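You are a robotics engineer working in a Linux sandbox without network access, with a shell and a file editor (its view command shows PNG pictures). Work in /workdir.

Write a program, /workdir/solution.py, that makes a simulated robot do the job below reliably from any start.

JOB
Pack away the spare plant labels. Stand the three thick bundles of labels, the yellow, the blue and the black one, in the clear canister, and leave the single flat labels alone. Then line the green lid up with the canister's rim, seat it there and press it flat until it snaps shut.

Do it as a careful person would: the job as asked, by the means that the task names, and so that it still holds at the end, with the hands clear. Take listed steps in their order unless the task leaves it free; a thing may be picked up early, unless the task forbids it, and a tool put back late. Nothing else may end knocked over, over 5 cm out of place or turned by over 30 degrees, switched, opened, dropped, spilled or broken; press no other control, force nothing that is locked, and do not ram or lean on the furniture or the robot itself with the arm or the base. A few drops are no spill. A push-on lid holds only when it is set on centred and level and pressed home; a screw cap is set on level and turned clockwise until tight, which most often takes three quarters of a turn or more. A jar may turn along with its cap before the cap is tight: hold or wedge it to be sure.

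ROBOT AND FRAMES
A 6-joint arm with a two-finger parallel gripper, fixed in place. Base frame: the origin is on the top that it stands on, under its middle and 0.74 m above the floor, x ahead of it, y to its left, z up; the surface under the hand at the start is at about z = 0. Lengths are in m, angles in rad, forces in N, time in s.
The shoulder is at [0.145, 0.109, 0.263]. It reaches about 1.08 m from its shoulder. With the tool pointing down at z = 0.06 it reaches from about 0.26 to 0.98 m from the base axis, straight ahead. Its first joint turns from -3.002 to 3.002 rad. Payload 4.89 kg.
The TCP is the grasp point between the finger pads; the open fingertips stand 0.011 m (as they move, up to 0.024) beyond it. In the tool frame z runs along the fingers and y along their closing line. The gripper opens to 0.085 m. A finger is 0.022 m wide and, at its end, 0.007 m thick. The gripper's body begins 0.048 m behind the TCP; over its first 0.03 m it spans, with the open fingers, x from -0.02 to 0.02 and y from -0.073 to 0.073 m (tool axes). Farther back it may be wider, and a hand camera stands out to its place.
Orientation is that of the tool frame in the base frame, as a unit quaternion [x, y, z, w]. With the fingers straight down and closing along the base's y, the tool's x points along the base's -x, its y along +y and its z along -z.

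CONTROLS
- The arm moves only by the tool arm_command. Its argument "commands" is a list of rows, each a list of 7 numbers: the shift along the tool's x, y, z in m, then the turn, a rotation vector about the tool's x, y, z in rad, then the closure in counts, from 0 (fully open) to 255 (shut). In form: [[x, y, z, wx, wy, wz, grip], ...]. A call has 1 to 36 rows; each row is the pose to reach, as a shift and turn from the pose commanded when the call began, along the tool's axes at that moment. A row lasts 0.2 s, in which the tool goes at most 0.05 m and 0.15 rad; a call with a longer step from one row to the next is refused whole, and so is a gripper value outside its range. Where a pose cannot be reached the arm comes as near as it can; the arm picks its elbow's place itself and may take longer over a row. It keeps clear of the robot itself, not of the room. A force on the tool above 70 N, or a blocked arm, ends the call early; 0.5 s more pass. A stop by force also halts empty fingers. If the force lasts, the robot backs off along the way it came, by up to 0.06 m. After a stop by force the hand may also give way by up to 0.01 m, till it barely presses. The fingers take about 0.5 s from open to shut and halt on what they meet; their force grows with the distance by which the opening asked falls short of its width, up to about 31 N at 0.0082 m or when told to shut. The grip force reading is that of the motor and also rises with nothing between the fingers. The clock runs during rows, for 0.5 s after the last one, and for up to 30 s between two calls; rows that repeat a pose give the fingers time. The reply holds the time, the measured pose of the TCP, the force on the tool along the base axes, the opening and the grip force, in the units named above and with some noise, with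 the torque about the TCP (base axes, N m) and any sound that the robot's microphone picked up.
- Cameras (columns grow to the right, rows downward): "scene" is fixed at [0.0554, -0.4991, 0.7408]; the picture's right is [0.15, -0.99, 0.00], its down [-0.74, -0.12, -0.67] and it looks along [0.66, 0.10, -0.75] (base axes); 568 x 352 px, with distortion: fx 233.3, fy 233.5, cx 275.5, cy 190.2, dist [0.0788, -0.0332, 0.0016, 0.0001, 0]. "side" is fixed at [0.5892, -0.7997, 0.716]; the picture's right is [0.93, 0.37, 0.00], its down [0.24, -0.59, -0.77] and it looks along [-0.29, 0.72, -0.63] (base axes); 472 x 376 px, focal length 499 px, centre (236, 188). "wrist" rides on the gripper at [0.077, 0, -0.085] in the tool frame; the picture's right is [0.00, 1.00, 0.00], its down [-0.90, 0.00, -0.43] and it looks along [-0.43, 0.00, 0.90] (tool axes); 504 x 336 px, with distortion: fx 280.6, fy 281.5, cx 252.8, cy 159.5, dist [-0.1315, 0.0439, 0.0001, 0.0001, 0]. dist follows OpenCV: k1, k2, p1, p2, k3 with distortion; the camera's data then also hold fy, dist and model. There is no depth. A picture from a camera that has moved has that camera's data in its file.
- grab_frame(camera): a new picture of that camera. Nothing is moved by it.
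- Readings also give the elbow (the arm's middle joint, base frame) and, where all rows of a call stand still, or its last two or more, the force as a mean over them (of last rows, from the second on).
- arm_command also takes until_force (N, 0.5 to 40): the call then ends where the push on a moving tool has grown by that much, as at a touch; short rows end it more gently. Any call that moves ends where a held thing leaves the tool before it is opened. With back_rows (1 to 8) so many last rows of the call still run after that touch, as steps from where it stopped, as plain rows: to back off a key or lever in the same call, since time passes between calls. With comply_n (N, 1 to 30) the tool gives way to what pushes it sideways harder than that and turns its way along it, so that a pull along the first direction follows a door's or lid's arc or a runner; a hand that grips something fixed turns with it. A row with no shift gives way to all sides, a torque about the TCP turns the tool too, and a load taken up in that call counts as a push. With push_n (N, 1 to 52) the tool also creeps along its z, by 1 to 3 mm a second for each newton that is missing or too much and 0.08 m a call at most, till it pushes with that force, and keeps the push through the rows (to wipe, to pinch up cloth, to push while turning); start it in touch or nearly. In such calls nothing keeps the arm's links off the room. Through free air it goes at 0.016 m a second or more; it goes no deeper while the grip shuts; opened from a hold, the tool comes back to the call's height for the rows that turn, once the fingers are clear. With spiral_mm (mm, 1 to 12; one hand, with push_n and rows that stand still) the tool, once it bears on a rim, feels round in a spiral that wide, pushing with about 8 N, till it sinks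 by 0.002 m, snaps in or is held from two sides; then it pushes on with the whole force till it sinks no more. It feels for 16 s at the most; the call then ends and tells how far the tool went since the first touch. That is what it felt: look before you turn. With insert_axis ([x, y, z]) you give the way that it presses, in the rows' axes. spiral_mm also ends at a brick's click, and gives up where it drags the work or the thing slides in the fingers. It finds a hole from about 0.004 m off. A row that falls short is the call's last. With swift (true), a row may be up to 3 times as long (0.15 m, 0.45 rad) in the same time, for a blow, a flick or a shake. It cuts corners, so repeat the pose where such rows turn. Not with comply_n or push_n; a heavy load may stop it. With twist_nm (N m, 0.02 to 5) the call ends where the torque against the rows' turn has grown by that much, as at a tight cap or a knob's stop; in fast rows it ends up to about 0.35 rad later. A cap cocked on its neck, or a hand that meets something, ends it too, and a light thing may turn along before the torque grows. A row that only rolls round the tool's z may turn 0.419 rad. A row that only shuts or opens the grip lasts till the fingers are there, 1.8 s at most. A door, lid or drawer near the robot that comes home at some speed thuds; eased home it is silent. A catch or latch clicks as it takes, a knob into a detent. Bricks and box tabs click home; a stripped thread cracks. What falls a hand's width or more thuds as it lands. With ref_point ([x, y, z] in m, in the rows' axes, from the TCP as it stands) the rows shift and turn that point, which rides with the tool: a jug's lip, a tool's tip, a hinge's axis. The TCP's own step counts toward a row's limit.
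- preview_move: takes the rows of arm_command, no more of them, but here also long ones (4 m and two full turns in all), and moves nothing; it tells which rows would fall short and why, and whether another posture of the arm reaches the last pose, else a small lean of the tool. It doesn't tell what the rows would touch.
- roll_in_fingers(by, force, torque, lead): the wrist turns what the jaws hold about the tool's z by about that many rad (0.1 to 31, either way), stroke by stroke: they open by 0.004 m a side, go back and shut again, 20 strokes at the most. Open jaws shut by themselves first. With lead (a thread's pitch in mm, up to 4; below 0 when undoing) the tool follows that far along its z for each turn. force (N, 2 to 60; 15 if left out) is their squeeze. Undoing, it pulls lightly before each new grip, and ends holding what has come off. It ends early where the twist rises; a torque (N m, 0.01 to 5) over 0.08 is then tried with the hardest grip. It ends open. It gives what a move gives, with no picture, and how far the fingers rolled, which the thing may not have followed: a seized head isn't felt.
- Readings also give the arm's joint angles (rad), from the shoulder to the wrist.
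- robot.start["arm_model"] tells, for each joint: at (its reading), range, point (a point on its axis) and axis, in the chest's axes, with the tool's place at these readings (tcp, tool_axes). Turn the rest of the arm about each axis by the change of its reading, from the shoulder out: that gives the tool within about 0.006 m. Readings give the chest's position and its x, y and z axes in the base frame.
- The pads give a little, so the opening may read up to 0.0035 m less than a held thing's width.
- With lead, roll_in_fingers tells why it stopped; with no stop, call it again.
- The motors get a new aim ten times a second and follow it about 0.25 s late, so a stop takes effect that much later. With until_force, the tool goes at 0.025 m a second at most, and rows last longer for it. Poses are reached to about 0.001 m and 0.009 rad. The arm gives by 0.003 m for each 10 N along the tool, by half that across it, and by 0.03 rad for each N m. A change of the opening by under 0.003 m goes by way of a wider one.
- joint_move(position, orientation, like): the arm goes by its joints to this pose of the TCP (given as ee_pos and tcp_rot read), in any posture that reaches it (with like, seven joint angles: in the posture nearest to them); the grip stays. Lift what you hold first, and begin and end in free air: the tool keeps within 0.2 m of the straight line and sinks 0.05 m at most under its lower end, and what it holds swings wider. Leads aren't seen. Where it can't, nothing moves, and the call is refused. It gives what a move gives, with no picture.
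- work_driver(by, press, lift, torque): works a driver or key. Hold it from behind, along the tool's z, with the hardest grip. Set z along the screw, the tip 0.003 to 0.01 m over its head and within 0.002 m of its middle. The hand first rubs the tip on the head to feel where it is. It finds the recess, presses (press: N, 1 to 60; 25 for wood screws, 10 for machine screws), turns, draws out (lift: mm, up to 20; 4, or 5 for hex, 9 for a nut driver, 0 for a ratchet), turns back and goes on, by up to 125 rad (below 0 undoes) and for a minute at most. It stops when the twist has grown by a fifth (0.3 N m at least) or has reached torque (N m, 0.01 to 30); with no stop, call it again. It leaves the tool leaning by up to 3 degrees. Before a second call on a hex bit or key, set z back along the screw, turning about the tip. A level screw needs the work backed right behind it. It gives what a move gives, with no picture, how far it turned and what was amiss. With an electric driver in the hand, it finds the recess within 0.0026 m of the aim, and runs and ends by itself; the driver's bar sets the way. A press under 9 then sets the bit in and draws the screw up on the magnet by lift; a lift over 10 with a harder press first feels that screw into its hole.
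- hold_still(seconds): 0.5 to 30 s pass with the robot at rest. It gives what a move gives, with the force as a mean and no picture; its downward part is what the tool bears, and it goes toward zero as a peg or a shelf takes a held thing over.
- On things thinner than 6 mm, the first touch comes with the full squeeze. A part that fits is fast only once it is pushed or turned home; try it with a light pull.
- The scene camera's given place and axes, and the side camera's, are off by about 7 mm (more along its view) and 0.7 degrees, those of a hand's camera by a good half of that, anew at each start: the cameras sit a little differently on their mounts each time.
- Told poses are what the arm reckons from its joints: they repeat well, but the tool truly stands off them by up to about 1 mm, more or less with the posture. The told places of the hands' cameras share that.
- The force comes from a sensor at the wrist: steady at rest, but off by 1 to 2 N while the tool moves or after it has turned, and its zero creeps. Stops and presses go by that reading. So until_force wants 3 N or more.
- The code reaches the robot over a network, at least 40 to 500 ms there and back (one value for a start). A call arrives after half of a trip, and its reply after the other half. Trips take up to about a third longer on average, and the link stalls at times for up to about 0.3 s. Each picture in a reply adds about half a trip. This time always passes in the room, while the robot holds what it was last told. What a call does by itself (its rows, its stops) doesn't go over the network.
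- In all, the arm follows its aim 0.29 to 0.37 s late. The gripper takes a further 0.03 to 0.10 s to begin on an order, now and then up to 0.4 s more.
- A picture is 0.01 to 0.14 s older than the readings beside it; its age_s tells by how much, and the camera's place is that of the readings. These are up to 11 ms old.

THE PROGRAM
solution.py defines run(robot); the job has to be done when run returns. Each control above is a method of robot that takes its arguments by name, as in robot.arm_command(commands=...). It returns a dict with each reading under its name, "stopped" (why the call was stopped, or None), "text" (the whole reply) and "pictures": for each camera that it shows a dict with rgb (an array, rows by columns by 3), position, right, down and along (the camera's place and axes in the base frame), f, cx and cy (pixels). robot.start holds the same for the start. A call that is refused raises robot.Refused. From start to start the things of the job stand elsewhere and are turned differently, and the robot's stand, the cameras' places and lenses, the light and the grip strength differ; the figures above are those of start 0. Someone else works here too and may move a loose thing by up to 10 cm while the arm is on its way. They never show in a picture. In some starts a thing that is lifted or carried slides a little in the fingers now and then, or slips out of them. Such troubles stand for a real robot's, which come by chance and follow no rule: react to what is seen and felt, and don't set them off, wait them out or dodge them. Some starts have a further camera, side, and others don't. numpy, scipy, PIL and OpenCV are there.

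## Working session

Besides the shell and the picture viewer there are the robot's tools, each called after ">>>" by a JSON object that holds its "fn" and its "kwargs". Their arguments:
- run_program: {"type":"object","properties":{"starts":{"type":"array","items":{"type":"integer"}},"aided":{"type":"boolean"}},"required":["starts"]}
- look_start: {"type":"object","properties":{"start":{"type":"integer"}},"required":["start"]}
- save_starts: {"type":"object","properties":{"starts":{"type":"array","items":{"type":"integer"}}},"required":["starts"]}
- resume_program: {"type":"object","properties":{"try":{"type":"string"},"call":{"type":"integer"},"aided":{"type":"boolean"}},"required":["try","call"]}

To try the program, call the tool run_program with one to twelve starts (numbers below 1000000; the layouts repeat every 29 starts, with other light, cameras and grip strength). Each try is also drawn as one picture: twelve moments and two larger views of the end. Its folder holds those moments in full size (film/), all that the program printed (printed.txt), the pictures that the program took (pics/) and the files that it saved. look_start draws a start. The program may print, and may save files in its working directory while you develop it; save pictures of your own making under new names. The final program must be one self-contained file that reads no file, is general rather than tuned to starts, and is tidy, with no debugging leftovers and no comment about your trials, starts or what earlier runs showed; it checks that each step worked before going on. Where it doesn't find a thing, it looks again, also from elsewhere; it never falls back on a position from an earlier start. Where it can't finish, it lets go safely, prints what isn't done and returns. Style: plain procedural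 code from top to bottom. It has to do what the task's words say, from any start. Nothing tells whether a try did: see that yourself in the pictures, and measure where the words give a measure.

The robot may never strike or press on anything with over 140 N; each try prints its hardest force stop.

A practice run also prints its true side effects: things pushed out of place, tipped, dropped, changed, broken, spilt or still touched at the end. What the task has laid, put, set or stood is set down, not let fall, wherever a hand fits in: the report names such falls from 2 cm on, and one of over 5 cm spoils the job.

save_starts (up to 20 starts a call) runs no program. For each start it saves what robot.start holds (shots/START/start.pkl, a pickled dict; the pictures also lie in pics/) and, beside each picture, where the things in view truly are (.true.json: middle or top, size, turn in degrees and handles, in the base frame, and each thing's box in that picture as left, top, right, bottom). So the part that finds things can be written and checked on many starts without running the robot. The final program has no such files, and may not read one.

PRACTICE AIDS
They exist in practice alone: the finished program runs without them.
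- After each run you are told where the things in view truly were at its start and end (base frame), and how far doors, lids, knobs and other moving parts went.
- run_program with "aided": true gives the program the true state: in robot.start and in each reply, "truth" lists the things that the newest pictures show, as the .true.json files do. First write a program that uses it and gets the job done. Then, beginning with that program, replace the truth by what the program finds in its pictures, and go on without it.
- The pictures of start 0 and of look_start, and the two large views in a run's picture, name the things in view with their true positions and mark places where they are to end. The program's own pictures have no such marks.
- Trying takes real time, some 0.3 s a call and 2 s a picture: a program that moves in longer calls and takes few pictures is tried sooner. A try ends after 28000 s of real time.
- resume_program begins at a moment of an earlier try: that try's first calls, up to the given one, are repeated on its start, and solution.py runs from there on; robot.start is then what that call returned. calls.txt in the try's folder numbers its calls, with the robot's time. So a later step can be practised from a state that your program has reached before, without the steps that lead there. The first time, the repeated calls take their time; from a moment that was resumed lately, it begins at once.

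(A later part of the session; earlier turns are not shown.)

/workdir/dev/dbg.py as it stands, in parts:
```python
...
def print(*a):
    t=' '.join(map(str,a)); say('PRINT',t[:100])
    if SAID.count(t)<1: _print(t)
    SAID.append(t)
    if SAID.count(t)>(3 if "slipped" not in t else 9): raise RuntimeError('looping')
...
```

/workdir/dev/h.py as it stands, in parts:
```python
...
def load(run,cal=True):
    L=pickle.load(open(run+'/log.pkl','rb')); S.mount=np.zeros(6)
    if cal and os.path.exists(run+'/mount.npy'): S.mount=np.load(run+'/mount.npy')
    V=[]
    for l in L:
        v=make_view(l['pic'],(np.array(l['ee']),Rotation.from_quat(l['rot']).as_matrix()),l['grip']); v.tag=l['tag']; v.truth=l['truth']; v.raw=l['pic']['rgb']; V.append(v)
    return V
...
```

```bash
cd /workdir && cat src/c_cam.py src/d_fit.py src/e_find.py
```

```text
# ---------------------------------------------------------------- wrist camera

def fingertips(opening):
    """How far they stand beyond the TCP."""
    return 0.024 - 0.004 * opening / FULL_OPENING - 0.009 * (opening / FULL_OPENING) ** 4


def hand_parts(opening):
    """Corner sets of convex parts, in the tool frame, that cover the hand."""
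    tip, half = fingertips(opening), opening / 2
    parts = [box_corners([-0.0375, -0.0375, -0.24], [0.0375, 0.0375, -0.075]),
             box_corners([-0.02, -0.045, -0.08], [0.02, 0.045, -0.048]),
             box_corners([-0.057, -0.025, -0.115], [0.1, 0.025, -0.075])]
    for side in ([1, 1, 1], [1, -1, 1]):
        pad = box_corners([-0.011, half, tip - 0.038], [0.011, half + 0.007, tip])
        back = box_corners([-0.009, half, tip - 0.038], [0.009, half + 0.013, tip - 0.007])
        link = np.vstack([box_corners([-0.0135, half + 0.004, tip - 0.042], [0.0135, half + 0.018, tip - 0.032]),
                          box_corners([-0.0135, 0.01, tip - 0.085], [0.0135, half + 0.038, tip - 0.055])])
        parts += [pad * side, back * side, link * side]
    return parts


def make_view(picture, tool, opening):
    view = SimpleNamespace(
        rgb=cv2.GaussianBlur(picture["rgb"].astype(np.float32), (0, 0), 0.7), tool=tool,
        place=np.array(picture["position"], float), dist=np.array(picture.get("dist", np.zeros(5)), float),
        axes=np.column_stack([picture["right"], picture["down"], picture["along"]]),
        focal=np.array([picture["f"], picture.get("fy", picture["f"])]),
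        centre=np.array([picture["cx"], picture["cy"]]))
    view.free = np.ones(view.rgb.shape[:2], np.uint8)
    for part in hand_parts(opening)[3:]:
        paint(view.free, view, placed(part, tool))
    view.free = cv2.erode(view.free, np.ones((13, 13), np.uint8), borderValue=1)
    return view


def look():
    dwell(1)
    picture = S.robot.grab_frame(camera="wrist")["pictures"]["wrist"]
    return make_view(picture, tool_pose(), S.reply["grip_width"])


def camera(view, mount=None):
    """Place and axes of the camera, corrected for how it sits on its mount."""
    mount = S.mount if mount is None else mount
    return view.place + view.axes @ mount[:3], view.axes @ turn(mount[3:])


def project(view, points):
    """Pixels of points; those far outside the lens's field are put off the picture."""
    place, axes = camera(view)
    local = (points - place) @ axes
    depth = np.maximum(local[..., 2], 1e-4)
    x, y = local[..., 0] / depth, local[..., 1] / depth
    k1, k2, p1, p2, k3 = view.dist
    r2 = np.minimum(x * x + y * y, 2.0)
    gain = 1 + r2 * (k1 + r2 * (k2 + r2 * k3))
    bent = np.stack([x * gain + 2 * p1 * x * y + p2 * (r2 + 2 * x * x),
                     y * gain + 2 * p2 * x * y + p1 * (r2 + 2 * y * y)], -1)
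    return np.clip(bent * view.focal + view.centre, -5000, 5000)


def sample(image, pixels, nearest=False):
    flat = pixels.reshape(-1, 2).astype(np.float32)
    padded = np.vstack([flat, np.zeros((256 - len(flat) % 256, 2), np.float32)]).reshape(-1, 256, 2)
    values = cv2.remap(image, padded, None, cv2.INTER_NEAREST if nearest else cv2.INTER_LINEAR)
    return values.reshape(-1, *image.shape[2:])[:len(flat)].reshape(pixels.shape[:-1] + image.shape[2:])


def visible(view, pixels):
    height, width = view.free.shape
    inside = (pixels > 2).all(-1) & (pixels < [width - 3, height - 3]).all(-1)
    return inside & (sample(view.free, pixels, nearest=True) > 0)


def paint(mask, view, corners):
    """Blank out the picture of a convex thing."""
    return cv2.fillConvexPoly(mask, cv2.convexHull(np.rint(project(view, corners)).astype(np.int32)), 0)


def without(view, corners):
    """The view, less what a convex thing covers."""
    return SimpleNamespace(**{**vars(view), "free": paint(view.free.copy(), view, corners)})


def without_shade(view):
    """The view with every pixel equally bright, so that only edges between colours are left."""
    return SimpleNamespace(**{**vars(view), "rgb": 150 * (view.rgb + 10) / (view.rgb.mean(-1, keepdims=True) + 10)})


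def plane_grid(cell, z=0.0, low=GRID_LOW, high=GRID_HIGH):
    x, y = np.meshgrid(np.arange(low[0], high[0], cell), np.arange(low[1], high[1], cell), indexing="ij")
    return np.stack([x, y, np.full_like(x, z)], -1)


def table_matches(views):
    """Pairs of sight lines, in their cameras' axes, that meet the same spot of the table."""
    grid, maps, matches = plane_grid(0.002), [], []
    for view in views:
        pixels = project(view, grid)
        grey = np.log(sample(view.rgb, pixels).sum(-1) + 30)
        detail = cv2.GaussianBlur(grey, (0, 0), 1.0) - cv2.GaussianBlur(grey, (0, 0), 5.0)
        seen = cv2.erode(visible(view, pixels).astype(np.uint8), np.ones((25, 25), np.uint8))
        maps.append(((128 + 120 * np.tanh(detail * 8)).astype(np.uint8), seen))
    flow = dict(winSize=(19, 19), maxLevel=2)
    for i, (first, seen_first) in enumerate(maps):
        for j, (second, seen_second) in enumerate(maps[:i]):
            a = cv2.goodFeaturesToTrack(first, 150, 0.03, 8, mask=seen_first & seen_second, blockSize=9)
            if a is None:
                continue
            b, found, _ = cv2.calcOpticalFlowPyrLK(first, second, a, None, **flow)
            again = cv2.calcOpticalFlowPyrLK(second, first, b, None, **flow)[0]
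            good = (found[:, 0] > 0) & (np.linalg.norm(again - a, axis=-1)[:, 0] < 0.3)
            good &= np.linalg.norm(b - a, axis=-1)[:, 0] < 14
            pair = []
            for view, cells in ((views[i], a), (views[j], b)):
                place, axes = camera(view)
                spots = grid[0, 0] + 0.002 * np.c_[cells[good, 0, ::-1], np.zeros(good.sum())]
                pair.append((view, (spots - place) @ axes))
            matches.append(pair)
    return matches


def calibrate(views):
    """Find how the camera sits on its mount: all views must agree on the table's pattern."""
    def spots(view, rays, mount):
        place, axes = camera(view, mount)
        rays = rays @ axes.T
        return place[:2] - rays[:, :2] * place[2] / rays[:, 2:]

    def misfit(mount):
        gaps = [(spots(*a, mount) - spots(*b, mount)).ravel() for a, b in matches]
        return np.concatenate(gaps + [mount * np.repeat([0.15, 0.1], 3)]) * 1000

    for scales in ((4.0, 1.5), (0.7,)):
        matches = table_matches(views)
        for scale in scales:
            S.mount = least_squares(misfit, S.mount, loss="cauchy", f_scale=scale, x_scale=0.003).x


# ---------------------------------------------------------------- fitting shapes to edges

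def ring(length, width, corner, z):
    """A rectangle with round corners."""
    points = []
    for k, signs in enumerate(([1, 1, 0], [-1, 1, 0], [-1, -1, 0], [1, -1, 0])):
        middle = (np.array([length, width, 0]) / 2 - corner) * signs + z * UP
        angles = (k + np.linspace(0, 1, 6 if corner else 1)) * np.pi / 2
        points += [middle + corner * heading(angle) for angle in angles]
    return points


BUNDLE_SHAPE = np.array([ring(0.023, 0.0285, 0, -0.069), ring(0.023, 0.0285, 0, 0.0675)])
BUNDLE_TOP = BUNDLE_SHAPE[[1, 1]]
CANISTER_SHAPE = np.array([ring(0.107, 0.0968, 0.023, -0.092), ring(0.1225, 0.11, 0.023, 0.09)])
LID_SHAPE = np.array([ring(0.1328, 0.1208, 0.0285, -0.0135), ring(0.129, 0.1165, 0.0265, 0.0125)])
SHAPES = {"canister": CANISTER_SHAPE, "lid": LID_SHAPE, **dict.fromkeys(BUNDLES, BUNDLE_SHAPE)}

# How far a thing is likely to be off: one row for each way in which it may shift or turn.
ON_TABLE = np.diag([0.02, 0.02, 0, 0, 0, 0.5])[[0, 1, 5]]
RESTING = np.diag([0.02, 0.02, 0.002, 0.04, 0.04, 0.5])
NEAR = (8.0, 4.0, 2.0, 1.0)       # blurs, in pixels, for things close to the camera and for others
FAR = (3.0, 1.5, 0.8)


def edge_points(view, shape, pose, spacing=4.0):
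    """Points on the outline of a shape and, if it is tall, round the end that faces the camera, with their tangents."""
    corners, n = placed(shape, pose), shape.shape[1]
    place, axes = camera(view)
    local = (corners - place) @ axes
    if local[:, 2].min() < 0.02:
        return np.zeros((0, 3)), np.zeros((0, 3))
    flat = (local[:, :2] / local[:, 2:] * view.focal).astype(np.float32)
    loops = [cv2.convexHull(flat, returnPoints=False).ravel()]
    height = (place - pose[0]) @ pose[1][:, 2]
    if abs(height) > 1.5 * shape[-1, 0, 2] > 0.05:
        loops.append(np.arange(n) + (len(corners) - n) * (height > 0))
    pairs = {tuple(sorted(pair)) for loop in loops for pair in zip(loop, np.roll(loop, 1))}
    points, tangents = [], []
    for i, j in pairs:
        count = int(min(np.linalg.norm(flat[j] - flat[i]) / spacing + 0.7, 150))
        points.append(corners[i] + np.outer((np.arange(count) + 0.5) / max(count, 1), corners[j] - corners[i]))
        tangents.append(np.tile(corners[j] - corners[i], (count, 1)))
    return np.vstack(points), np.vstack(tangents)


def edge_profiles(view, shape, pose, offsets):
    """Edge strength across the expected edges, and how far each moves (px) as the thing shifts and turns."""
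    points, tangents = edge_points(view, shape, pose)
    pixels = project(view, points)
    keep = visible(view, pixels)
    points, tangents, pixels = points[keep], tangents[keep], pixels[keep]
    slopes = np.stack([project(view, points + 1e-4 * axis) - pixels for axis in np.eye(3)], -1) / 1e-4
    along = np.einsum("kij,kj->ki", slopes, tangents)
    along /= np.linalg.norm(along, axis=1, keepdims=True) + 1e-9
    normals = along[:, ::-1] * [1, -1]
    shift = np.einsum("ki,kij->kj", normals, slopes)
    across = pixels[:, None] + offsets[:, None] * normals[:, None]
    colours = np.log(sum(sample(view.rgb, across + k * along[:, None]) for k in (-1.2, 0, 1.2)) / 3 + 25)
    change = np.linalg.norm(np.gradient(colours, offsets, axis=1), axis=-1)
    crest = ndimage.maximum_filter1d(change, 7, axis=1)
    strength = (change / (crest + 1e-6)) ** 8 * crest ** 2 / (crest ** 2 + 0.04 ** 2) * visible(view, across)
    return strength, np.hstack([shift, np.cross(points - pose[0], shift)])


def fit(shape, pose, views, freedom, blurs=FAR):
    """Move a shape onto the edges in the views. Returns the pose and the share of its edges that they bear out."""
    total = np.zeros(len(freedom))
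    for blur in blurs:
        offsets = np.arange(-3 * blur - 2, 3 * blur + 2.01, 0.5)
        found = [edge_profiles(view, shape, pose, offsets) for view in views]
        strength, J = np.vstack([f[0] for f in found]), np.vstack([f[1] for f in found]) @ freedom.T
        if len(J) < 12:
            return pose, 0.0
        step = np.zeros(len(freedom))
        for _ in range(12):
            votes = strength * np.exp(-0.5 * ((offsets - (J @ step)[:, None]) / blur) ** 2)
            weight = 0.3 / (votes.sum(1) + 0.5) / blur ** 2
            step = np.linalg.solve(J.T @ (J * (weight * votes.sum(1))[:, None]) + np.eye(len(step)),
                                   J.T @ (weight * (votes @ offsets)) - total)
        total += step
        change = step @ freedom
        pose = pose[0] + change[:3], turn(change[3:]) @ pose[1]
    return pose, votes.max(1).mean()


def best_fit(shape, guesses, views, freedom):
    """The best of the fits, from several guesses, to a thing that is close to the camera."""
    return max((fit(shape, guess, views, freedom, NEAR) for guess in guesses), key=lambda item: item[1])


def edge_directions(view):
    """A picture of the edges, each as a unit vector at twice its angle, so that its sign drops out."""
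    down, right = np.gradient(np.log(view.rgb + 25), axis=(0, 1))
    doubled = ((right + 1j * down) ** 2).sum(-1)
    doubled *= view.free / (np.abs(doubled) + 0.03 ** 2)
    return cv2.GaussianBlur(np.dstack([doubled.real, doubled.imag]).astype(np.float32), (0, 0), 1.0)


def scan(shape, middle, views, reach):
    """The few upright poses near middle whose outlines lie best along edges."""
    views = [view for view in views if visible(view, project(view, placed(shape, (middle, np.eye(3))))).mean() > 0.3]
    edges = [edge_directions(view) for view in views]
    shifts, found = plane_grid(0.005, 0, (-reach, -reach), (reach, reach)).reshape(-1, 1, 3), []
    for yaw in np.arange(0, np.pi, np.pi / 16):
        score = np.zeros(len(shifts))
        for view, image in zip(views, edges):
            points, tangents = edge_points(view, shape, (middle, turn(UP * yaw)), 10.0)
            along = (project(view, points + 0.01 * tangents) - project(view, points)) @ [1, 1j]
            normal = -np.exp(2j * np.angle(along))
            score += (sample(image, project(view, points + shifts)) @ [1, -1j] @ normal).real
        found.append((score.max(), (middle + shifts[score.argmax(), 0], turn(UP * yaw))))
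    return [pose for _, pose in sorted(found, key=lambda item: -item[0])[:4]]


# ---------------------------------------------------------------- finding things

# Colours as multiples of the table's: of faces turned up, and of the bundles' sides.
TINTS = {"yellow": [1.16, 1.55, 1.5], "blue": [0.47, 0.84, 2.45], "black": [0.47, 0.68, 1.42],
         "lid": [0.75, 1.58, 1.93], "canister": [0.77, 0.87, 1.2]}
SIDE_TINTS = {"yellow": [0.78, 0.86, 0.56], "blue": [0.47, 0.58, 1.15], "black": [0.44, 0.45, 0.62]}

# How sure a fit has to be to find a thing anew, and to confirm it where it is expected.
SURE = {"canister": (0.52, 0.42), "lid": (0.64, 0.62), **dict.fromkeys(BUNDLES, (0.62, 0.55))}


def gaps(points, name, pose=None):
    """How far the points are from a thing, taken as a box with round upright corners."""
    (p, R), size = pose or S.things[name], SIZES[name]
    corner = 0.2 * size[:2].min()
    beyond = np.abs((points - p) @ R) - size / 2 + [corner, corner, 0]
    return np.maximum(np.linalg.norm(np.maximum(beyond[..., :2], 0), axis=-1) - corner, beyond[..., 2])


def in_canister(name, pose=None):
    pose = pose or S.things.get(name)
    return name in BUNDLES and pose and "canister" in S.last and gaps(pose[0], "canister", S.last["canister"]) < 0


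def note(name, pose):
    """Take down a thing's pose. What stands in the canister has moved along with it."""
    if name == "canister" and name in S.last:
        if pose[1][:, 0] @ S.last[name][1][:, 0] < 0:
            pose = pose[0], pose[1] * [-1, -1, 1]
        for other in filter(in_canister, BUNDLES):
            note(other, out_of(pose, within(S.last[name], S.things[other])))
    S.things[name] = S.last[name] = pose


def table_colour(views):
    colours = np.vstack([view.rgb[view.free > 0][::11] for view in views])
    hue, saturation, value = cv2.cvtColor(colours[None] / 255, cv2.COLOR_RGB2HSV)[0].T
    return np.median(colours[(hue > 15) & (hue < 42) & (saturation > 0.5) & (value > 0.3)], axis=0)


def likeness(colours, tint, shade=0.3, cast=0.14):
    gap = np.log((colours + 8) / (np.minimum(S.wood * np.float32(tint), 255) + 8))
    light = gap.mean(-1)
    return np.exp(-0.5 * ((light / shade) ** 2 + ((gap - light[..., None]) ** 2).sum(-1) / cast ** 2))


def plane_map(views, grid, measure):
    """The mean, over the views, of a measure of what they show at the grid's points."""
    total, count = 0.0, 1.0
    for view in views:
        pixels = project(view, grid)
        seen = visible(view, pixels)
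        total, count = total + measure(sample(view.rgb, pixels)) * seen, count + seen
    return total / count


def patch(length, width, yaw=0.0):
    """A filter, in grid cells, that averages over a turned rectangle."""
    cells = plane_grid(CELL, 0, (-0.096, -0.096), (0.098, 0.098)) @ turn(UP * yaw)
    inside = (np.abs(cells[..., 0]) < length / 2) & (np.abs(cells[..., 1]) < width / 2)
    return inside / inside.sum()


def peaks(scores, grid, count):
    """The best places in a stack of score maps, each with the index of its map."""
    best = np.max(scores, axis=0)
    i, j = np.nonzero((best == ndimage.maximum_filter(best, 15)) & (best > 0))
    return [(grid[i[k], j[k]], np.argmax([score[i[k], j[k]] for score in scores]))
            for k in np.argsort(-best[i, j])[:count]]


def colour_match(name, pose, views):
    """Near 1 if the views show the thing's colour on whichever of its faces is turned up."""
    k = np.argmax(np.abs(pose[1][2]))
    points = box_corners(-0.25 * SIZES[name], 0.25 * SIZES[name])
    points[:, k] = np.sign(pose[1][2, k]) * (SIZES[name][k] / 2 - 0.001)
    found = []
    for view in views:
        pixels = project(view, placed(points, pose))
        found += list(likeness(sample(view.rgb, pixels)[visible(view, pixels)], TINTS[name], 0.4, 0.2))
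    match = min(1.0, 2 * sum(found) / (len(found) + 1))
    return 0.75 + 0.25 * match if name == "canister" else match


def rate(name, pose, freedom, views, blurs=FAR, lenience=1.0):
    """Fit a guess at a thing's pose. Returns the pose and how sure it is.

    Of a bundle in the canister only the top can be relied on to show."""
    edges, blurs = (list(map(without_shade, views)), NEAR[:3]) if name == "lid" else (views, blurs)
    pose, support = fit(BUNDLE_TOP if in_canister(name, pose) else SHAPES[name], pose, edges, freedom, blurs)
    return pose, support * min(1.0, lenience * colour_match(name, pose, views))


def canister_guesses(views):
    """Poses whose outline fits, round each place where the table shows through a tint."""
    grid = plane_grid(CELL, 0.7 * CANISTER[2])
    tint = plane_map(views, grid, lambda colours: likeness(colours, TINTS["canister"], 0.3, 0.1))
    return [(pose, ON_TABLE) for p, _ in peaks([cv2.filter2D(tint, -1, patch(0.1, 0.1)) * S.table], grid, 3)
            for pose in scan(CANISTER_SHAPE, at_height(p, CANISTER[2] / 2), views, 0.1)]


def lid_guesses(views):
    """Poses at the greenest place on the table, and at the height of the canister's rim."""
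    guesses = []
    for z, freedom in ((LID[2] / 2, ON_TABLE), (CANISTER[2], RESTING)):
        grid = plane_grid(CELL, z + LID[2] / 2)
        green = plane_map(views, grid, lambda colours: likeness(colours, TINTS["lid"]))
        guesses += [(pose, freedom) for p, _ in peaks([cv2.filter2D(green, -1, patch(0.12, 0.12))], grid, 1)
                    for pose in scan(LID_SHAPE, at_height(p, z), views, 0.03)]
    return guesses


def bundle_guesses(name, views):
    """Poses at small patches of its colour as high as a standing bundle, and at strips on the table."""
    def shows(tint, z, *tolerances):
        return plane_map(views, plane_grid(CELL, z), lambda colours: likeness(colours, tint, *tolerances))

    grid, yaws = plane_grid(CELL), np.arange(0, np.pi, np.pi / 16)
    tops = cv2.filter2D(shows(TINTS[name], BUNDLE[2]), -1, patch(0.02, 0.02) - patch(0.06, 0.06))
    tops *= 0.2 + shows(SIDE_TINTS[name], 0.6 * BUNDLE[2], 0.4, 0.25)
    guesses = [((at_height(p, BUNDLE[2] / 2), turn(UP * yaw)), ON_TABLE)
               for p, _ in peaks([tops], grid, 4) for yaw in yaws[::4]]
    low = shows(TINTS[name], BUNDLE[0])
    strips = [cv2.filter2D(low, -1, patch(0.13, 0.022, yaw) - patch(0.18, 0.06, yaw)) for yaw in yaws]
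    for p, k in peaks(strips, grid, 4):
        for down in (0, 1):
            R = turn(UP * yaws[k]) @ turn([0, np.pi / 2, 0]) @ turn(UP * down * np.pi / 2)
            guesses.append(((at_height(p, BUNDLE[down] / 2), R), RESTING))
    return guesses


def could_be(point, views):
    """Whether a place is on the table, off the robot's stand and shown by more than one view."""
    shown = sum(visible(view, project(view, point[None]))[0] for view in views)
    return shown > 1 and np.hypot(*point[:2]) > 0.2 and map_value(S.table, point[None])[0] > 0


def is_lookalike(name, pose, sure):
    """Whether the first views showed the same there, while the thing itself was elsewhere."""
    if name not in S.first or np.linalg.norm(pose[0] - S.first[name][0]) < 0.03:
        return False
    return rate(name, pose, 0.1 * ON_TABLE, S.first_views)[1] > sure - 0.2


def search(name, views):
    """Look for a thing anywhere in the views, and note its pose. Returns whether it was found."""
    if name in BUNDLES:
        guesses = bundle_guesses(name, views)
    else:
        guesses = lid_guesses(views) if name == "lid" else canister_guesses(views)
    rated = [rate(name, pose, freedom, views) for pose, freedom in guesses if could_be(pose[0], views)]
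    for pose, sure in sorted(rated, key=lambda item: -item[1]):
        if sure > SURE[name][0] and not is_lookalike(name, pose, sure):
            note(name, pose)
            return True
    return False


def confirm(name, views, freedom=ON_TABLE):
    """Refine a thing's pose with new views, or forget it if it isn't there. Returns whether it is."""
    pose, sure = rate(name, S.things.pop(name), freedom, views, (5.0, *FAR), 1.5 if name in BUNDLES else 1.0)
    if sure > SURE[name][1]:
        note(name, pose)
    return name in S.things
```

```bash
cd /workdir && cat src/f_room.py src/g_look.py src/h_bundles.py; cat dev/dbg.py
```

```text
# ---------------------------------------------------------------- the table and the room on it

def surfaces(colours):
    """Which colours are those of wood, of the grey floor, and of dark or blue things that lie low."""
    red, green, blue = np.moveaxis(colours / S.wood * [1.0, 0.67, 0.32], -1, 0)
    warmth, hue = (red - blue) / (red + 0.02), (green - blue) / np.maximum(red - blue, 0.01)
    glare = (colours[..., 0] > 248) & (colours[..., 2] < 235)
    wood = (warmth > 0.25) & (hue > 0.25) & (hue < 0.7) & (red > 0.55) | glare
    floor = (np.abs(warmth - 0.05) < 0.2) & (np.abs(green - red) < 0.12) & (red > 0.4) & (red < 1.0)
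    dark = (np.maximum(red, green) < 0.43) & (green < 1.3 * red + 0.03)
    return wood, floor, dark | (blue > 1.3 * red) & (blue > green)


def map_value(image, points):
    """What a map of the table holds under the points."""
    return sample(image.astype(np.float32), (points[..., 1::-1] - GRID_LOW[::-1]) / CELL, nearest=True)


def carve_heights(views):
    """How high things may stand: up to where the views show the table or the floor through a place."""
    heights, solid = 0.0, True
    for z in np.arange(0.015, 0.26, 0.025):
        grid, seen, through = plane_grid(2 * CELL, z), 0, 0
        for view in views:
            pixels, place = project(view, grid), camera(view)[0]
            wood, floor, low = surfaces(sample(view.rgb, pixels))
            floor &= map_value(S.table, place + (grid - place) * place[2] / (place[2] - z)) == 0
            shown = visible(view, pixels)
            seen, through = seen + shown, through + (shown & (wood | floor | low & (z > 0.07)))
        solid = ndimage.binary_dilation(solid & (seen > 0)) & (through < 0.3 * seen - 0.3)
        heights = np.maximum(heights, solid * (z + 0.015))
    return np.kron(ndimage.grey_opening(heights, 2), np.ones((2, 2)))[:S.table.shape[0], :S.table.shape[1]]


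def map_table(views):
    """The table's outline, its edges with their outward directions, and its bare places."""
    grid = plane_grid(CELL)
    wood = plane_map(views, grid, lambda colours: surfaces(colours)[0])
    outline = cv2.convexHull(np.argwhere(ndimage.binary_opening(wood > 0.5, iterations=5)).astype(np.int32))
    S.table = cv2.fillConvexPoly(np.zeros(wood.shape, np.uint8), outline[..., ::-1].copy(), 1)
    corners = [grid[i, j] for i, j in cv2.approxPolyDP(outline, 2.5, True)[:, 0]]
    S.edges = [(a, np.cross(unit(b - a), UP)) for a, b in zip(corners, np.roll(corners, -1, 0))
               if np.linalg.norm(b - a) > 0.3]
    S.bare = wood > 0.4


def map_clutter(views):
    """The height of all that is no part of the job."""
    grid, known = plane_grid(CELL), np.zeros(S.table.shape, bool)
    for name, (p, _) in S.things.items():
        known |= gaps(grid + p[2] * UP, name) < 0.012
    S.bare |= known
    heights = carve_heights(views) * ~known * (np.linalg.norm(grid, axis=-1) > 0.22)
    tall = ndimage.binary_opening(heights > 0.095, np.ones((5, 5)))
    S.heights = np.where(ndimage.binary_dilation(tall, np.ones((15, 15))), 0.25, np.minimum(heights, 0.07))
    S.wide_heights = ndimage.maximum_filter(np.where(S.table, S.heights, -0.5), 15)


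def hand_cloud(opening, load=()):
    """Points all over the hand and its load, in the tool frame."""
    return np.vstack([(part[:, None] * share + part * (1 - share)).reshape(-1, 3)
                      for part in [*hand_parts(opening), *load] for share in (0.2, 0.4)])


def effort(poses, opening, ignore=(), load=()):
    """0 if the arm takes up these poses with ease and, with hand and load, is clear of everything.

    Some 8 or more if it would hit something; infinite if it cannot get there."""
    qs = [posture(*pose) for pose in poses]
    cost = strain(qs)
    if cost == np.inf:
        return cost
    cloud = hand_cloud(opening, load)
    hand, arm = np.vstack([placed(cloud, pose) for pose in poses]), np.vstack([arm_spine(q) for q in qs])
    depth = (map_value(S.heights, hand) - hand[:, 2]) * map_value(S.table, hand)
    cost += min(6.0, 100 * np.mean(depth > 0)) + 60 * np.clip(depth.max(), 0, 0.05)
    clearances = [(arm[:, 2] - 0.045 - map_value(S.wide_heights, arm)).min(),
                  0.008 + hand[map_value(S.table, hand) > 0, 2].min(initial=1.0)]
    clearances += [gaps(hand, name).min() for name in S.things if name not in ignore]
    clearances += [gaps(arm, name).min() - 0.05 for name in S.things]
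    return cost + 1000 * max(0.0, 0.008 - min(clearances))


def free_spots(near):
    """Bare places near a point, well within the table and the arm's reach and away from the job's things."""
    grid = plane_grid(CELL)
    room = ndimage.distance_transform_edt(S.bare & (S.heights < 0.02)) * CELL
    allowed = (ndimage.distance_transform_edt(S.table) * CELL > 0.1) & (room > 0.03)
    allowed &= np.abs(np.linalg.norm(grid, axis=-1) - 0.56) < 0.2
    for name, (p, _) in S.things.items():
        allowed &= gaps(grid + p[2] * UP, name) > 0.085
    score = 2 + 4 * np.minimum(room, 0.07) - np.linalg.norm(grid - at_height(near, 0), axis=-1)
    return [p for p, _ in peaks([score * allowed], grid, 5)]


# ---------------------------------------------------------------- looking about

def look_past_load():
    view = look()
    return without(view, placed(1.15 * SHAPES[S.held], out_of(view.tool, S.hold))) if S.held else view


def eye_pose(eye, yaw):
    R = pointing_down(yaw)
    return eye - R @ CAMERA_IN_TOOL, R


def look_from(pose):
    travel(*pose)
    return look_past_load()


def survey():
    """Views of the whole table, from two sweeps round the base."""
    sweeps = [(np.linspace(-1.6, 0.85, 7), np.pi / 2), (np.linspace(1.55, -1.3, 7), -np.pi / 2)]
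    return [look_from(eye_pose(0.55 * heading(angle) + 0.6 * UP, angle + across))
            for angles, across in sweeps for angle in angles]


def look_round(point, height=0.5, distance=0.15):
    """Views of a point from three sides, or as near to them as the arm gets."""
    views = []
    for side in bearing(point) + np.array([-2.0, 0.0, 2.0]):
        for yaw in side + np.array([0.0, 0.5, -0.5, 1.0, -1.0]):
            eye = point - distance * heading(yaw)
            pose = eye_pose(np.clip(np.hypot(*eye[:2]), 0.36, 0.74) * heading(bearing(eye)) + height * UP, yaw)
            if strain([posture(*over(*pose))]) < np.inf:
                views.append(look_from(pose))
                break
    return views


def is_covered():
    return "lid" in S.things and S.things["lid"][0][2] > CANISTER[2] / 2


def review(views):
    """Check each thing that the views should show, and search them for all that is missing."""
    for name in ("lid", "canister", *BUNDLES):
        if name != "lid" and is_covered():
            break
        if name in S.things and could_be(S.things[name][0], views):
            confirm(name, views)
        if name not in S.things and name != S.held:
            search(name, views)


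def locate(name):
    """A thing's pose. If it isn't known, look round its last place, then over the whole table."""
    if name not in S.things and name in S.last:
        review(look_round(S.last[name][0]))
    if name not in S.things:
        review(survey())
    if name not in S.things:
        raise Trouble(f"{title(name)} is not to be seen")
    return S.things[name]


def take_stock():
    """Survey the table, find out how the camera sits, and find the things of the job. Returns True."""
    views = survey()
    S.wood = table_colour(views)
    calibrate(views)
    map_table(views)
    for name in ("canister", "lid"):
        search(name, views)
    middle = (locate("canister")[0] + locate("lid")[0]) / 2
    views += look_round(middle, 0.385, 0.115)
    calibrate(views)
    map_table(views)
    review(views)
    map_clutter(views)
    S.first_views, S.first = views, dict(S.things)
    return True


def measure_hold(view):
    """Find how the held lid lies in the hand: it may have slid, swung round between the pads, or drooped."""
    pad, (middle, axes) = np.array([0.0, 0.0, TIP - PAD / 2]), S.hold
    freedom = np.diag([0.004, 0.002, 0.004, 0.05, 0.1, 0.05]) @ np.kron(np.eye(2), view.tool[1].T)
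    turns = [turn(swing * axes[:, 2]) @ turn(droop * unit(np.cross(axes[:, 2], middle - pad)))
             for swing in np.arange(-0.3, 0.31, 0.1) for droop in (0, 0.15)]
    guesses = [out_of(view.tool, (pad + Q @ (middle - pad), Q @ axes)) for Q in turns]
    pose, support = best_fit(LID_SHAPE, guesses, [view], freedom)
    if support > 0.5:
        S.hold = within(view.tool, pose)


# ---------------------------------------------------------------- the bundles

OPENING = 0.046                   # of the jaws round a bundle
TOP_GRIP = 0.025                  # the most of a standing bundle's top that they can cover in the canister
FLOOR_Z = 0.004                   # the canister's floor
HALF_ROW = 0.0465                 # the bundles stand in a row across it, this far each way


def is_standing(pose):
    return abs(pose[1][2, 2]) > 0.9


def is_packed(name):
    return in_canister(name) and is_standing(S.things[name])


def grasps(pose):
    """Tool poses that take a bundle, each with a price for the work that it leaves to do.

    Only a straight hold across the wide side of its top fits into the canister."""
    middle, axes = pose
    for k, sign in ((0, 1), (0, -1), (1, 1), (1, -1)):
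        across = sign * axes[:, k]
        if abs(across[2]) > 0.6:
            continue
        down = unit(across * across[2] - UP)
        if is_standing(pose):
            head = axes[:, 2] * np.sign(axes[2, 2])
            ways = [(0, TOP_GRIP, 3 - 3 * k), (0, 0.014, 4.5 - 3 * k), (0.45, 0.028, 4), (-0.45, 0.028, 4)]
        else:
            head = np.cross(down, across)
            ways = [(0.7, 0.06, 6), (0.35, 0.065, 6.5), (0, 0.069, 7), (0.7, 0.02, 8), (0, 0.02, 9), (0, 0.118, 9)]
        for lean, depth, price in ways:
            along, tips = turn(lean * across) @ down, middle + head * (BUNDLE[2] / 2 - depth)
            if not is_standing(pose):
                tips[2] = max(tips[2] - 0.009, 0.004) + FINGER / 2 * np.sin(lean)
            yield (tips - TIP * along, np.column_stack([np.cross(across, along), across, along])), price


def best_grasp(name, pose):
    """The cost of the best way to take a bundle that has this pose, and the tool's pose for it.

    A way that was tried in vain costs more."""
    options = []
    for grasp, price in grasps(pose):
        way = [shifted(grasp, [0, 0, -back]) for back in (0.0, 0.03, 0.07, 0.14)]
        cost = price + effort(way + [over(*way[-1])], OPENING, [name])
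        cost += sum(2 for p, R in S.tried if np.linalg.norm(p - grasp[0]) < 0.006 and np.trace(R.T @ grasp[1]) > 2.9)
        if cost < np.inf:
            options.append((cost + 0.1 * abs(posture(*grasp)[5]), grasp))
    return min(options, key=first, default=(np.inf, None))


def pick_bundle(name):
    """Take a bundle, checking its place twice on the way down."""
    before = S.things[name]
    cost, grasp = best_grasp(name, before)
    if cost > 22:
        raise Trouble(f"there is no room to take the {name} bundle")
    S.tried.append(grasp)
    set_grip(OPENING)
    travel(*shifted(grasp, [0, 0, -0.14]))
    for back in (0.055, 0.0):
        if not confirm(name, [look()]):
            raise Trouble(f"the {name} bundle is not where it was")
        aim = out_of(S.things[name], within(before, grasp))
        move(shifted(aim, [0, 0, -back]), step=0.015)
    take(name, 0.021, 0.035)
    S.tried.clear()


def fits_canister():
    return abs(S.hold[1][1, 1]) > 0.95 and abs(S.hold[1][2, 2]) > 0.99


def carry(p, R):
    """Take the held bundle to a pose slowly, and no higher than what is in the way asks."""
    route = [forward(q)[:2] for q in waypoints(p, R, 0.12)]
    load = [placed(box_corners(-BUNDLE / 2 - 0.015, BUNDLE / 2 + 0.015), S.hold)]
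    z = max(tool_pose()[0][2] + 0.03, p[2])
    while z < TRAVEL_Z and effort([(at_height(place, z), axes) for place, axes in route], 0.05, load=load) > 1:
        z += 0.025
    move(*[(at_height(place, z), axes) for place, axes in route], (p, R))


def stand_on_table():
    """Set the held bundle down where it is easy to take again: upright if the hold allows it, else flat."""
    name, (offset, axes), options = S.held, S.hold, []
    spots = free_spots(tool_pose()[0])
    for size, up in zip(np.tile(BUNDLE, 2), np.vstack([axes.T, -axes.T])):
        if abs(up[1]) > 0.5 or up[2] > 0.2:
            continue
        for spot, yaw in product(spots, np.arange(0, 2 * np.pi, np.pi / 4)):
            R = turn_onto(pointing_down(yaw) @ up, UP) @ pointing_down(yaw)
            pose = at_height(spot, size / 2) - R @ offset, R
            cost = effort([pose, shifted(pose, [0, 0, -0.05]), over(*pose)], OPENING)
            if cost < np.inf:
                options.append((cost + 0.4 * np.abs(posture(*pose) - joints()).sum() + 2 * (size < 0.1), pose))
    options = [(cost + best_grasp(name, out_of(pose, S.hold))[0], pose) for cost, pose in sorted(options, key=first)[:20]]
    if not options:
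        raise Trouble("there is no free spot on the table")
    p, R = min(options, key=first)[1]
    carry(p + 0.03 * UP, R)
    move((p - 0.008 * UP, R), step=0.003, until_force=5)
    release(OPENING)
    move(shifted(tool_pose(), [0, 0, -0.05]), step=0.015)
    S.things.pop(name)


def row_frame():
    """The canister's foot, with x across its narrow way."""
    p, R = S.things["canister"]
    return at_height(p, FLOOR_Z), R @ turn(UP * np.pi / 2)


def next_slot():
    """Where along the row the next bundle goes, and how much room it has to spare there."""
    taken = sorted(within(row_frame(), S.things[name])[0][0] for name in BUNDLES if in_canister(name))
    ends = np.r_[-HALF_ROW, np.add.outer(taken, [-BUNDLE[0] / 2, BUNDLE[0] / 2]).ravel(), HALF_ROW]
    low, high = max(ends.reshape(-1, 2), key=lambda pair: pair[1] - pair[0])
    spare = high - low - BUNDLE[0]
    return low + BUNDLE[0] / 2 + min(0.004, spare / 2), spare


def put_in_canister():
    """Lower the held bundle into the next place of the row until it stands, and let go."""
    def hand(x, z, yaw):
        p, R = out_of(row_frame(), (np.array([x, 0, z]), pointing_down(yaw)))
        return p - R @ (S.hold[0] * [1, 0, 1]) + BUNDLE[2] / 2 * UP, R

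    def turning(yaw):
        qs = [posture(*hand(next_slot()[0], z, yaw)) for z in (0.0, CANISTER[2] + 0.05)]
        return strain(qs) + 0.1 * abs(qs[1][5] - joints()[5]) if strain(qs) < np.inf else np.inf

    name, before, yaw = S.held, S.things["canister"][0], min((0, np.pi), key=turning)
    carry(*hand(next_slot()[0], CANISTER[2] + 0.05, yaw))
    if not confirm("canister", [look_past_load()]) or np.linalg.norm(S.things["canister"][0] - before) > 0.008:
        S.things.pop("canister", None)
        raise Trouble("the canister is not where it was")
    slot, spare = next_slot()
    entry = slot + np.clip(spare / 2 - 0.004, 0, 0.004) + 0.002
    move(hand(entry, CANISTER[2] + 0.03, yaw))
    if move(hand(entry, 0.06, yaw), hand(slot, 0.035, yaw), step=0.01, until_force=8):
        raise Trouble("the bundle met something in the canister")
    move(hand(slot, -0.004, yaw), step=0.003, until_force=5)
    release(0.037)
    S.things[name] = at_height(S.things[name][0], FLOOR_Z + BUNDLE[2] / 2), row_frame()[1]
    move((at_height(tool_pose()[0], 0.3), tool_pose()[1]), step=0.02)
    view = look()
    for other in ("canister", *filter(in_canister, BUNDLES)):
        confirm(other, [view])


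def pack(name):
    """One step towards standing a bundle in the canister. Returns whether it stands there."""
    locate("canister")
    if S.held and fits_canister():
        put_in_canister()
    elif S.held:
        stand_on_table()
    elif locate(name) and not is_packed(name):
        pick_bundle(name)
    return bool(is_packed(name))




# ---- practice logging
import pickle, traceback, time
LOG=[]; TRUTH={}
_look=look
def _nm(name): return 'bundle' if name in BUNDLES else 'label can' if name=='canister' else 'canister lid'
def look():
    command(S.robot.arm_command, commands=[[0.0] * 6 + [S.grip]])
    r=S.robot.grab_frame(camera='wrist'); pic=r['pictures']['wrist']
    import sys; tag=sys._getframe(1).f_code.co_name
    if tag=='look_past_load': tag=sys._getframe(2).f_code.co_name
    LOG.append(dict(tag=tag,pic=pic,truth=r.get('truth'),ee=S.reply['ee_pos'],rot=S.reply['tcp_rot'],grip=S.reply['grip_width'],q=S.reply['joint angles'],things=dict(S.things),held=S.held,hold=getattr(S,'hold',None),mount=S.mount.copy(),time=S.reply['time']))
    return make_view(pic,tool_pose(),S.reply['grip_width'])
def _err(name,pose):
    T=[t for t in (LOG[-1]['truth'] or []) if _nm(name) in t['name']]
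    if not T or pose is None: return ''
    t=min(T,key=lambda t:np.linalg.norm(t['centre']-pose[0]))
    return 'e%s y%.1f t%d/%d'%(np.round(1000*(pose[0]-t['centre'])).astype(int),(np.degrees(bearing(pose[1][:,0]))-t['yaw']+90)%180-90,np.degrees(np.arccos(min(1,abs(pose[1][2,2])))),t['tilt'])
FULL=[]; CALLS=[]
def say(*a): FULL.append('%d %.0fs '%(len(LOG)-1,S.reply['time'])+' '.join(str(x) for x in a))
_rate=rate; RATED=[]
def rate(name,*a,**k):
    r=_rate(name,*a,**k); RATED.append(r); return r
_search=search; _confirm=confirm
def search(name,views):
    del RATED[:]; r=_search(name,views)
    best=sorted(RATED,key=lambda x:-x[1]); rival=[x[1] for x in best if np.linalg.norm(x[0][0]-best[0][0][0])>0.03]
    say('  search',name,len(views),r,'%.2f/%.2f'%(best[0][1] if best else 0,rival[0] if rival else 0),np.round(S.things[name][0],3) if r else '',_err(name,S.things[name]) if r else ''); return r
def confirm(name,views,*a):
    r=_confirm(name,views,*a); say('  confirm',name,'%.2f'%RATED[-1][1],_err(name,RATED[-1][0]),'' if r else 'LOST'); return r
def _trace(n):
    f=globals()[n]
    def g(*a,**k):
        say(n,*[x for x in a if isinstance(x,(str,int))])
        CALLS.append((n,*[x for x in a if isinstance(x,str)]))
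        if CALLS.count(CALLS[-1])>(7 if n in('pick_bundle','put_in_canister','stand_on_table','inspect_lid','turn_lid') else 7 if n in('choose_side','fetch_lid') else 3): raise RuntimeError('looping '+n)
        try: r=f(*a,**k)
        except Trouble as e: say('  TROUBLE',e); raise
        if n=='measure_hold': say('  hold',np.round(1000*S.hold[0]),_err(S.held,out_of(tool_pose(),S.hold)))
        if n=='inspect_lid':
            o,w=misfit_of_lid(); T={('lid' in t['name']):t for t in LOG[-1]['truth'] or [] if 'canister' in t['name']}
            tr='%s %d t%d'%(np.round(1000*(np.array(T[False]['centre'])+0.088*UP-T[True]['centre'])).astype(int),(T[False]['yaw']-T[True]['yaw']+90)%180-90,T[True]['tilt']) if len(T)==2 else ''
            say('  on rim',np.round(1000*o,1),'%.1f t%.1f'%(np.degrees(w),np.degrees(np.arccos(S.things['lid'][1][2,2]))),'true',tr,'| lid %.2f'%RATED[-1][1],_err('lid',S.things['lid']),'| can %.2f'%S.debug[0],_err('canister',S.things['canister']))
        if n=='lay_lid': say('  laid, can %.2f'%S.debug[0],_err('canister',S.debug[1]))
        if n=='press_lid': say('  ->',S.snapped)
        return r
    globals()[n]=g
for _n in 'take_stock pick_bundle stand_on_table put_in_canister fetch_lid slide_lid lay_lid turn_lid press_lid put_lid_back measure_hold inspect_lid'.split(): _trace(_n)
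_print=print; SAID=[]
def print(*a):
    t=' '.join(map(str,a)); say('PRINT',t[:100])
    if SAID.count(t)<1: _print(t)
    SAID.append(t)
    if SAID.count(t)>(3 if "slipped" not in t else 9): raise RuntimeError('looping')
_run=run
def run(robot):
    try: _run(robot)
    except Exception: _print(traceback.format_exc()[-120:]); say(traceback.format_exc())
    finally:
        pickle.dump(LOG,open('log.pkl','wb')); open('trace.txt','w').write('\n'.join(FULL)+'\n')
```

```bash
cd /workdir && ls runs/066_start0 | head -20; grep -n "" runs/066_start0/calls.txt | sed -n '170,260p' | cut -c1-220
```

```text
calls.txt
film
film.png
log.pkl
pics
printed.txt
solution.py
trace.txt
170:170 361.4 s joint_move
171:171 363.9 s joint_move
172:172 365.1 s arm_command
173:173 365.4 s grab_frame
174:174 368.0 s joint_move
175:175 370.3 s joint_move
176:176 371.4 s arm_command
177:177 371.8 s grab_frame
178:178 373.9 s arm_command
179:179 376.1 s joint_move
180:180 377.5 s arm_command
181:181 378.6 s arm_command
182:182 378.9 s grab_frame
183:183 380.9 s arm_command
184:184 383.2 s arm_command
185:185 385.5 s arm_command
186:186 387.3 s arm_command
187:187 391.6 s arm_command
188:188 392.9 s arm_command
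189:189 394.5 s arm_command
190:190 396.3 s arm_command
191:191 398.4 s arm_command
192:192 401.2 s joint_move
193:193 404.0 s joint_move
194:194 406.8 s joint_move
195:195 407.9 s arm_command
196:196 408.2 s grab_frame
197:197 410.9 s joint_move
198:198 413.4 s joint_move
199:199 414.6 s arm_command
200:200 414.9 s grab_frame
201:201 417.4 s joint_move
202:202 419.7 s joint_move
203:203 420.8 s arm_command
204:204 421.1 s grab_frame
205:205 423.3 s arm_command
206:206 426.3 s joint_move
207:207 429.3 s joint_move
208:208 430.6 s arm_command
209:209 431.8 s arm_command
210:210 432.1 s grab_frame
211:211 434.0 s arm_command
212:212 436.4 s arm_command
213:213 438.6 s arm_command
214:214 440.4 s arm_command
215:215 443.6 s arm_command
216:216 445.1 s arm_command
217:217 446.9 s arm_command
218:218 449.0 s arm_command
219:219 452.1 s joint_move
220:220 453.2 s arm_command
221:221 453.5 s grab_frame
222:222 456.2 s joint_move
223:223 458.6 s joint_move
224:224 459.8 s arm_command
225:225 460.1 s grab_frame
226:226 462.6 s joint_move
227:227 464.9 s joint_move
228:228 466.0 s arm_command
229:229 466.3 s grab_frame
230:230 468.4 s arm_command
231:231 471.0 s joint_move
232:232 472.4 s arm_command
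233:233 473.5 s arm_command
234:234 473.8 s grab_frame
235:235 475.8 s arm_command
236:236 478.1 s arm_command
237:237 480.1 s arm_command
238:238 481.8 s arm_command
239:239 483.4 s arm_command
240:240 485.1 s arm_command
241:241 486.9 s arm_command
242:242 489.1 s arm_command
243:243 491.9 s joint_move
244:244 494.8 s joint_move
245:245 495.9 s arm_command
246:246 496.2 s grab_frame
247:247 498.9 s joint_move
248:248 501.3 s joint_move
249:249 502.5 s arm_command
250:250 502.8 s grab_frame
251:251 505.2 s joint_move
252:252 507.5 s joint_move
253:253 508.7 s arm_command
254:254 509.0 s grab_frame
255:255 511.8 s arm_command
256:256 514.5 s joint_move
257:257 516.0 s arm_command
258:258 517.2 s arm_command
259:259 517.5 s grab_frame
260:260 519.4 s arm_command
```

```bash
cd /workdir && python3 - <<'E'
import pickle,numpy as np
L=pickle.load(open('runs/066_start0/log.pkl','rb'))
for i in range(31,len(L)):
    l=L[i]
    T={('lid' in t['name']):t for t in l['truth'] or [] if 'canister' in t['name']}
    print(i,l['tag'],'%.0f'%l['time'],np.round(l['ee'],3),[(k,np.round(1000*np.array(t['centre'])).astype(int).tolist(),t['yaw'],t['tilt']) for k,t in T.items()])
E
```

```text
31 fetch_lid 318 [0.562 0.209 0.013] [(False, [363, -440, 92], 174.0, 0), (True, [462, 177, 14], 90.0, 0)]
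32 lay_lid 335 [ 0.396 -0.369  0.288] [(False, [363, -440, 92], 174.0, 0), (True, [366, -435, 288], 110.0, 0)]
33 lay_lid 339 [ 0.396 -0.368  0.238] [(False, [363, -440, 92], 174.0, 0), (True, [366, -433, 237], 110.0, 0)]
34 look_from 358 [ 0.503 -0.393  0.38 ] [(False, [364, -440, 92], 174.0, 0), (True, [370, -432, 198], 110.0, 0)]
35 look_from 365 [ 0.282 -0.334  0.38 ] [(False, [364, -440, 92], 174.0, 0), (True, [370, -432, 198], 110.0, 0)]
36 look_from 371 [ 0.304 -0.562  0.38 ] [(False, [364, -440, 92], 174.0, 0), (True, [370, -432, 198], 110.0, 0)]
37 touch_lid 379 [ 0.369 -0.432  0.368] [(False, [364, -440, 92], 174.0, 0), (True, [370, -432, 198], 110.0, 0)]
38 look_from 408 [ 0.502 -0.402  0.38 ] [(False, [364, -440, 92], 174.0, 0), (True, [366, -441, 198], 158.0, 0)]
39 look_from 415 [ 0.278 -0.336  0.38 ] [(False, [364, -440, 92], 174.0, 0), (True, [366, -441, 198], 158.0, 0)]
40 look_from 421 [ 0.302 -0.568  0.38 ] [(False, [364, -440, 92], 174.0, 0), (True, [366, -441, 198], 158.0, 0)]
41 touch_lid 432 [ 0.366 -0.44   0.367] [(False, [364, -440, 92], 174.0, 0), (True, [366, -441, 198], 158.0, 0)]
42 look_from 453 [ 0.502 -0.403  0.38 ] [(False, [364, -440, 92], 175.0, 0), (True, [369, -445, 194], -180.0, 8)]
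43 look_from 460 [ 0.278 -0.337  0.38 ] [(False, [364, -440, 92], 175.0, 0), (True, [369, -445, 194], -180.0, 8)]
44 look_from 466 [ 0.301 -0.568  0.38 ] [(False, [364, -440, 92], 175.0, 0), (True, [369, -445, 194], -180.0, 8)]
45 touch_lid 474 [ 0.369 -0.444  0.362] [(False, [364, -440, 92], 175.0, 0), (True, [369, -445, 194], -180.0, 8)]
46 look_from 496 [ 0.502 -0.403  0.38 ] [(False, [363, -440, 92], 175.0, 0), (True, [373, -441, 178], 175.0, 0)]
47 look_from 502 [ 0.279 -0.337  0.38 ] [(False, [363, -440, 92], 175.0, 0), (True, [373, -441, 178], 175.0, 0)]
48 look_from 509 [ 0.302 -0.568  0.38 ] [(False, [363, -440, 92], 175.0, 0), (True, [373, -441, 178], 175.0, 0)]
49 touch_lid 517 [ 0.374 -0.44   0.348] [(False, [363, -440, 92], 175.0, 0), (True, [373, -441, 178], 175.0, 0)]
50 look_from 540 [ 0.501 -0.404  0.38 ] [(False, [357, -441, 92], 167.0, 0), (True, [366, -443, 178], 165.0, 0)]
51 look_from 547 [ 0.278 -0.337  0.38 ] [(False, [357, -441, 92], 167.0, 0), (True, [366, -443, 178], 165.0, 0)]
52 look_from 553 [ 0.301 -0.568  0.38 ] [(False, [357, -441, 92], 167.0, 0), (True, [366, -443, 178], 165.0, 0)]
53 touch_lid 564 [ 0.366 -0.443  0.348] [(False, [357, -441, 92], 167.0, 0), (True, [366, -443, 178], 165.0, 0)]
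54 look_from 584 [ 0.495 -0.405  0.38 ] [(False, [351, -438, 92], 156.0, 0), (True, [359, -442, 178], 155.0, 0)]
55 look_from 590 [ 0.275 -0.34   0.38 ] [(False, [351, -438, 92], 156.0, 0), (True, [359, -442, 178], 155.0, 0)]
56 look_from 597 [ 0.293 -0.568  0.38 ] [(False, [351, -438, 92], 156.0, 0), (True, [359, -442, 178], 155.0, 0)]
57 touch_lid 608 [ 0.359 -0.441  0.348] [(False, [351, -438, 92], 156.0, 0), (True, [359, -442, 178], 155.0, 0)]
58 look_from 627 [ 0.489 -0.403  0.38 ] [(False, [345, -435, 92], 145.0, 0), (True, [353, -440, 178], 144.0, 0)]
59 look_from 634 [ 0.274 -0.341  0.38 ] [(False, [345, -435, 92], 145.0, 0), (True, [353, -440, 178], 144.0, 0)]
60 look_from 640 [ 0.287 -0.565  0.38 ] [(False, [345, -435, 92], 145.0, 0), (True, [353, -440, 178], 144.0, 0)]
61 touch_lid 652 [ 0.353 -0.44   0.348] [(False, [345, -435, 92], 145.0, 0), (True, [353, -440, 178], 144.0, 0)]
```

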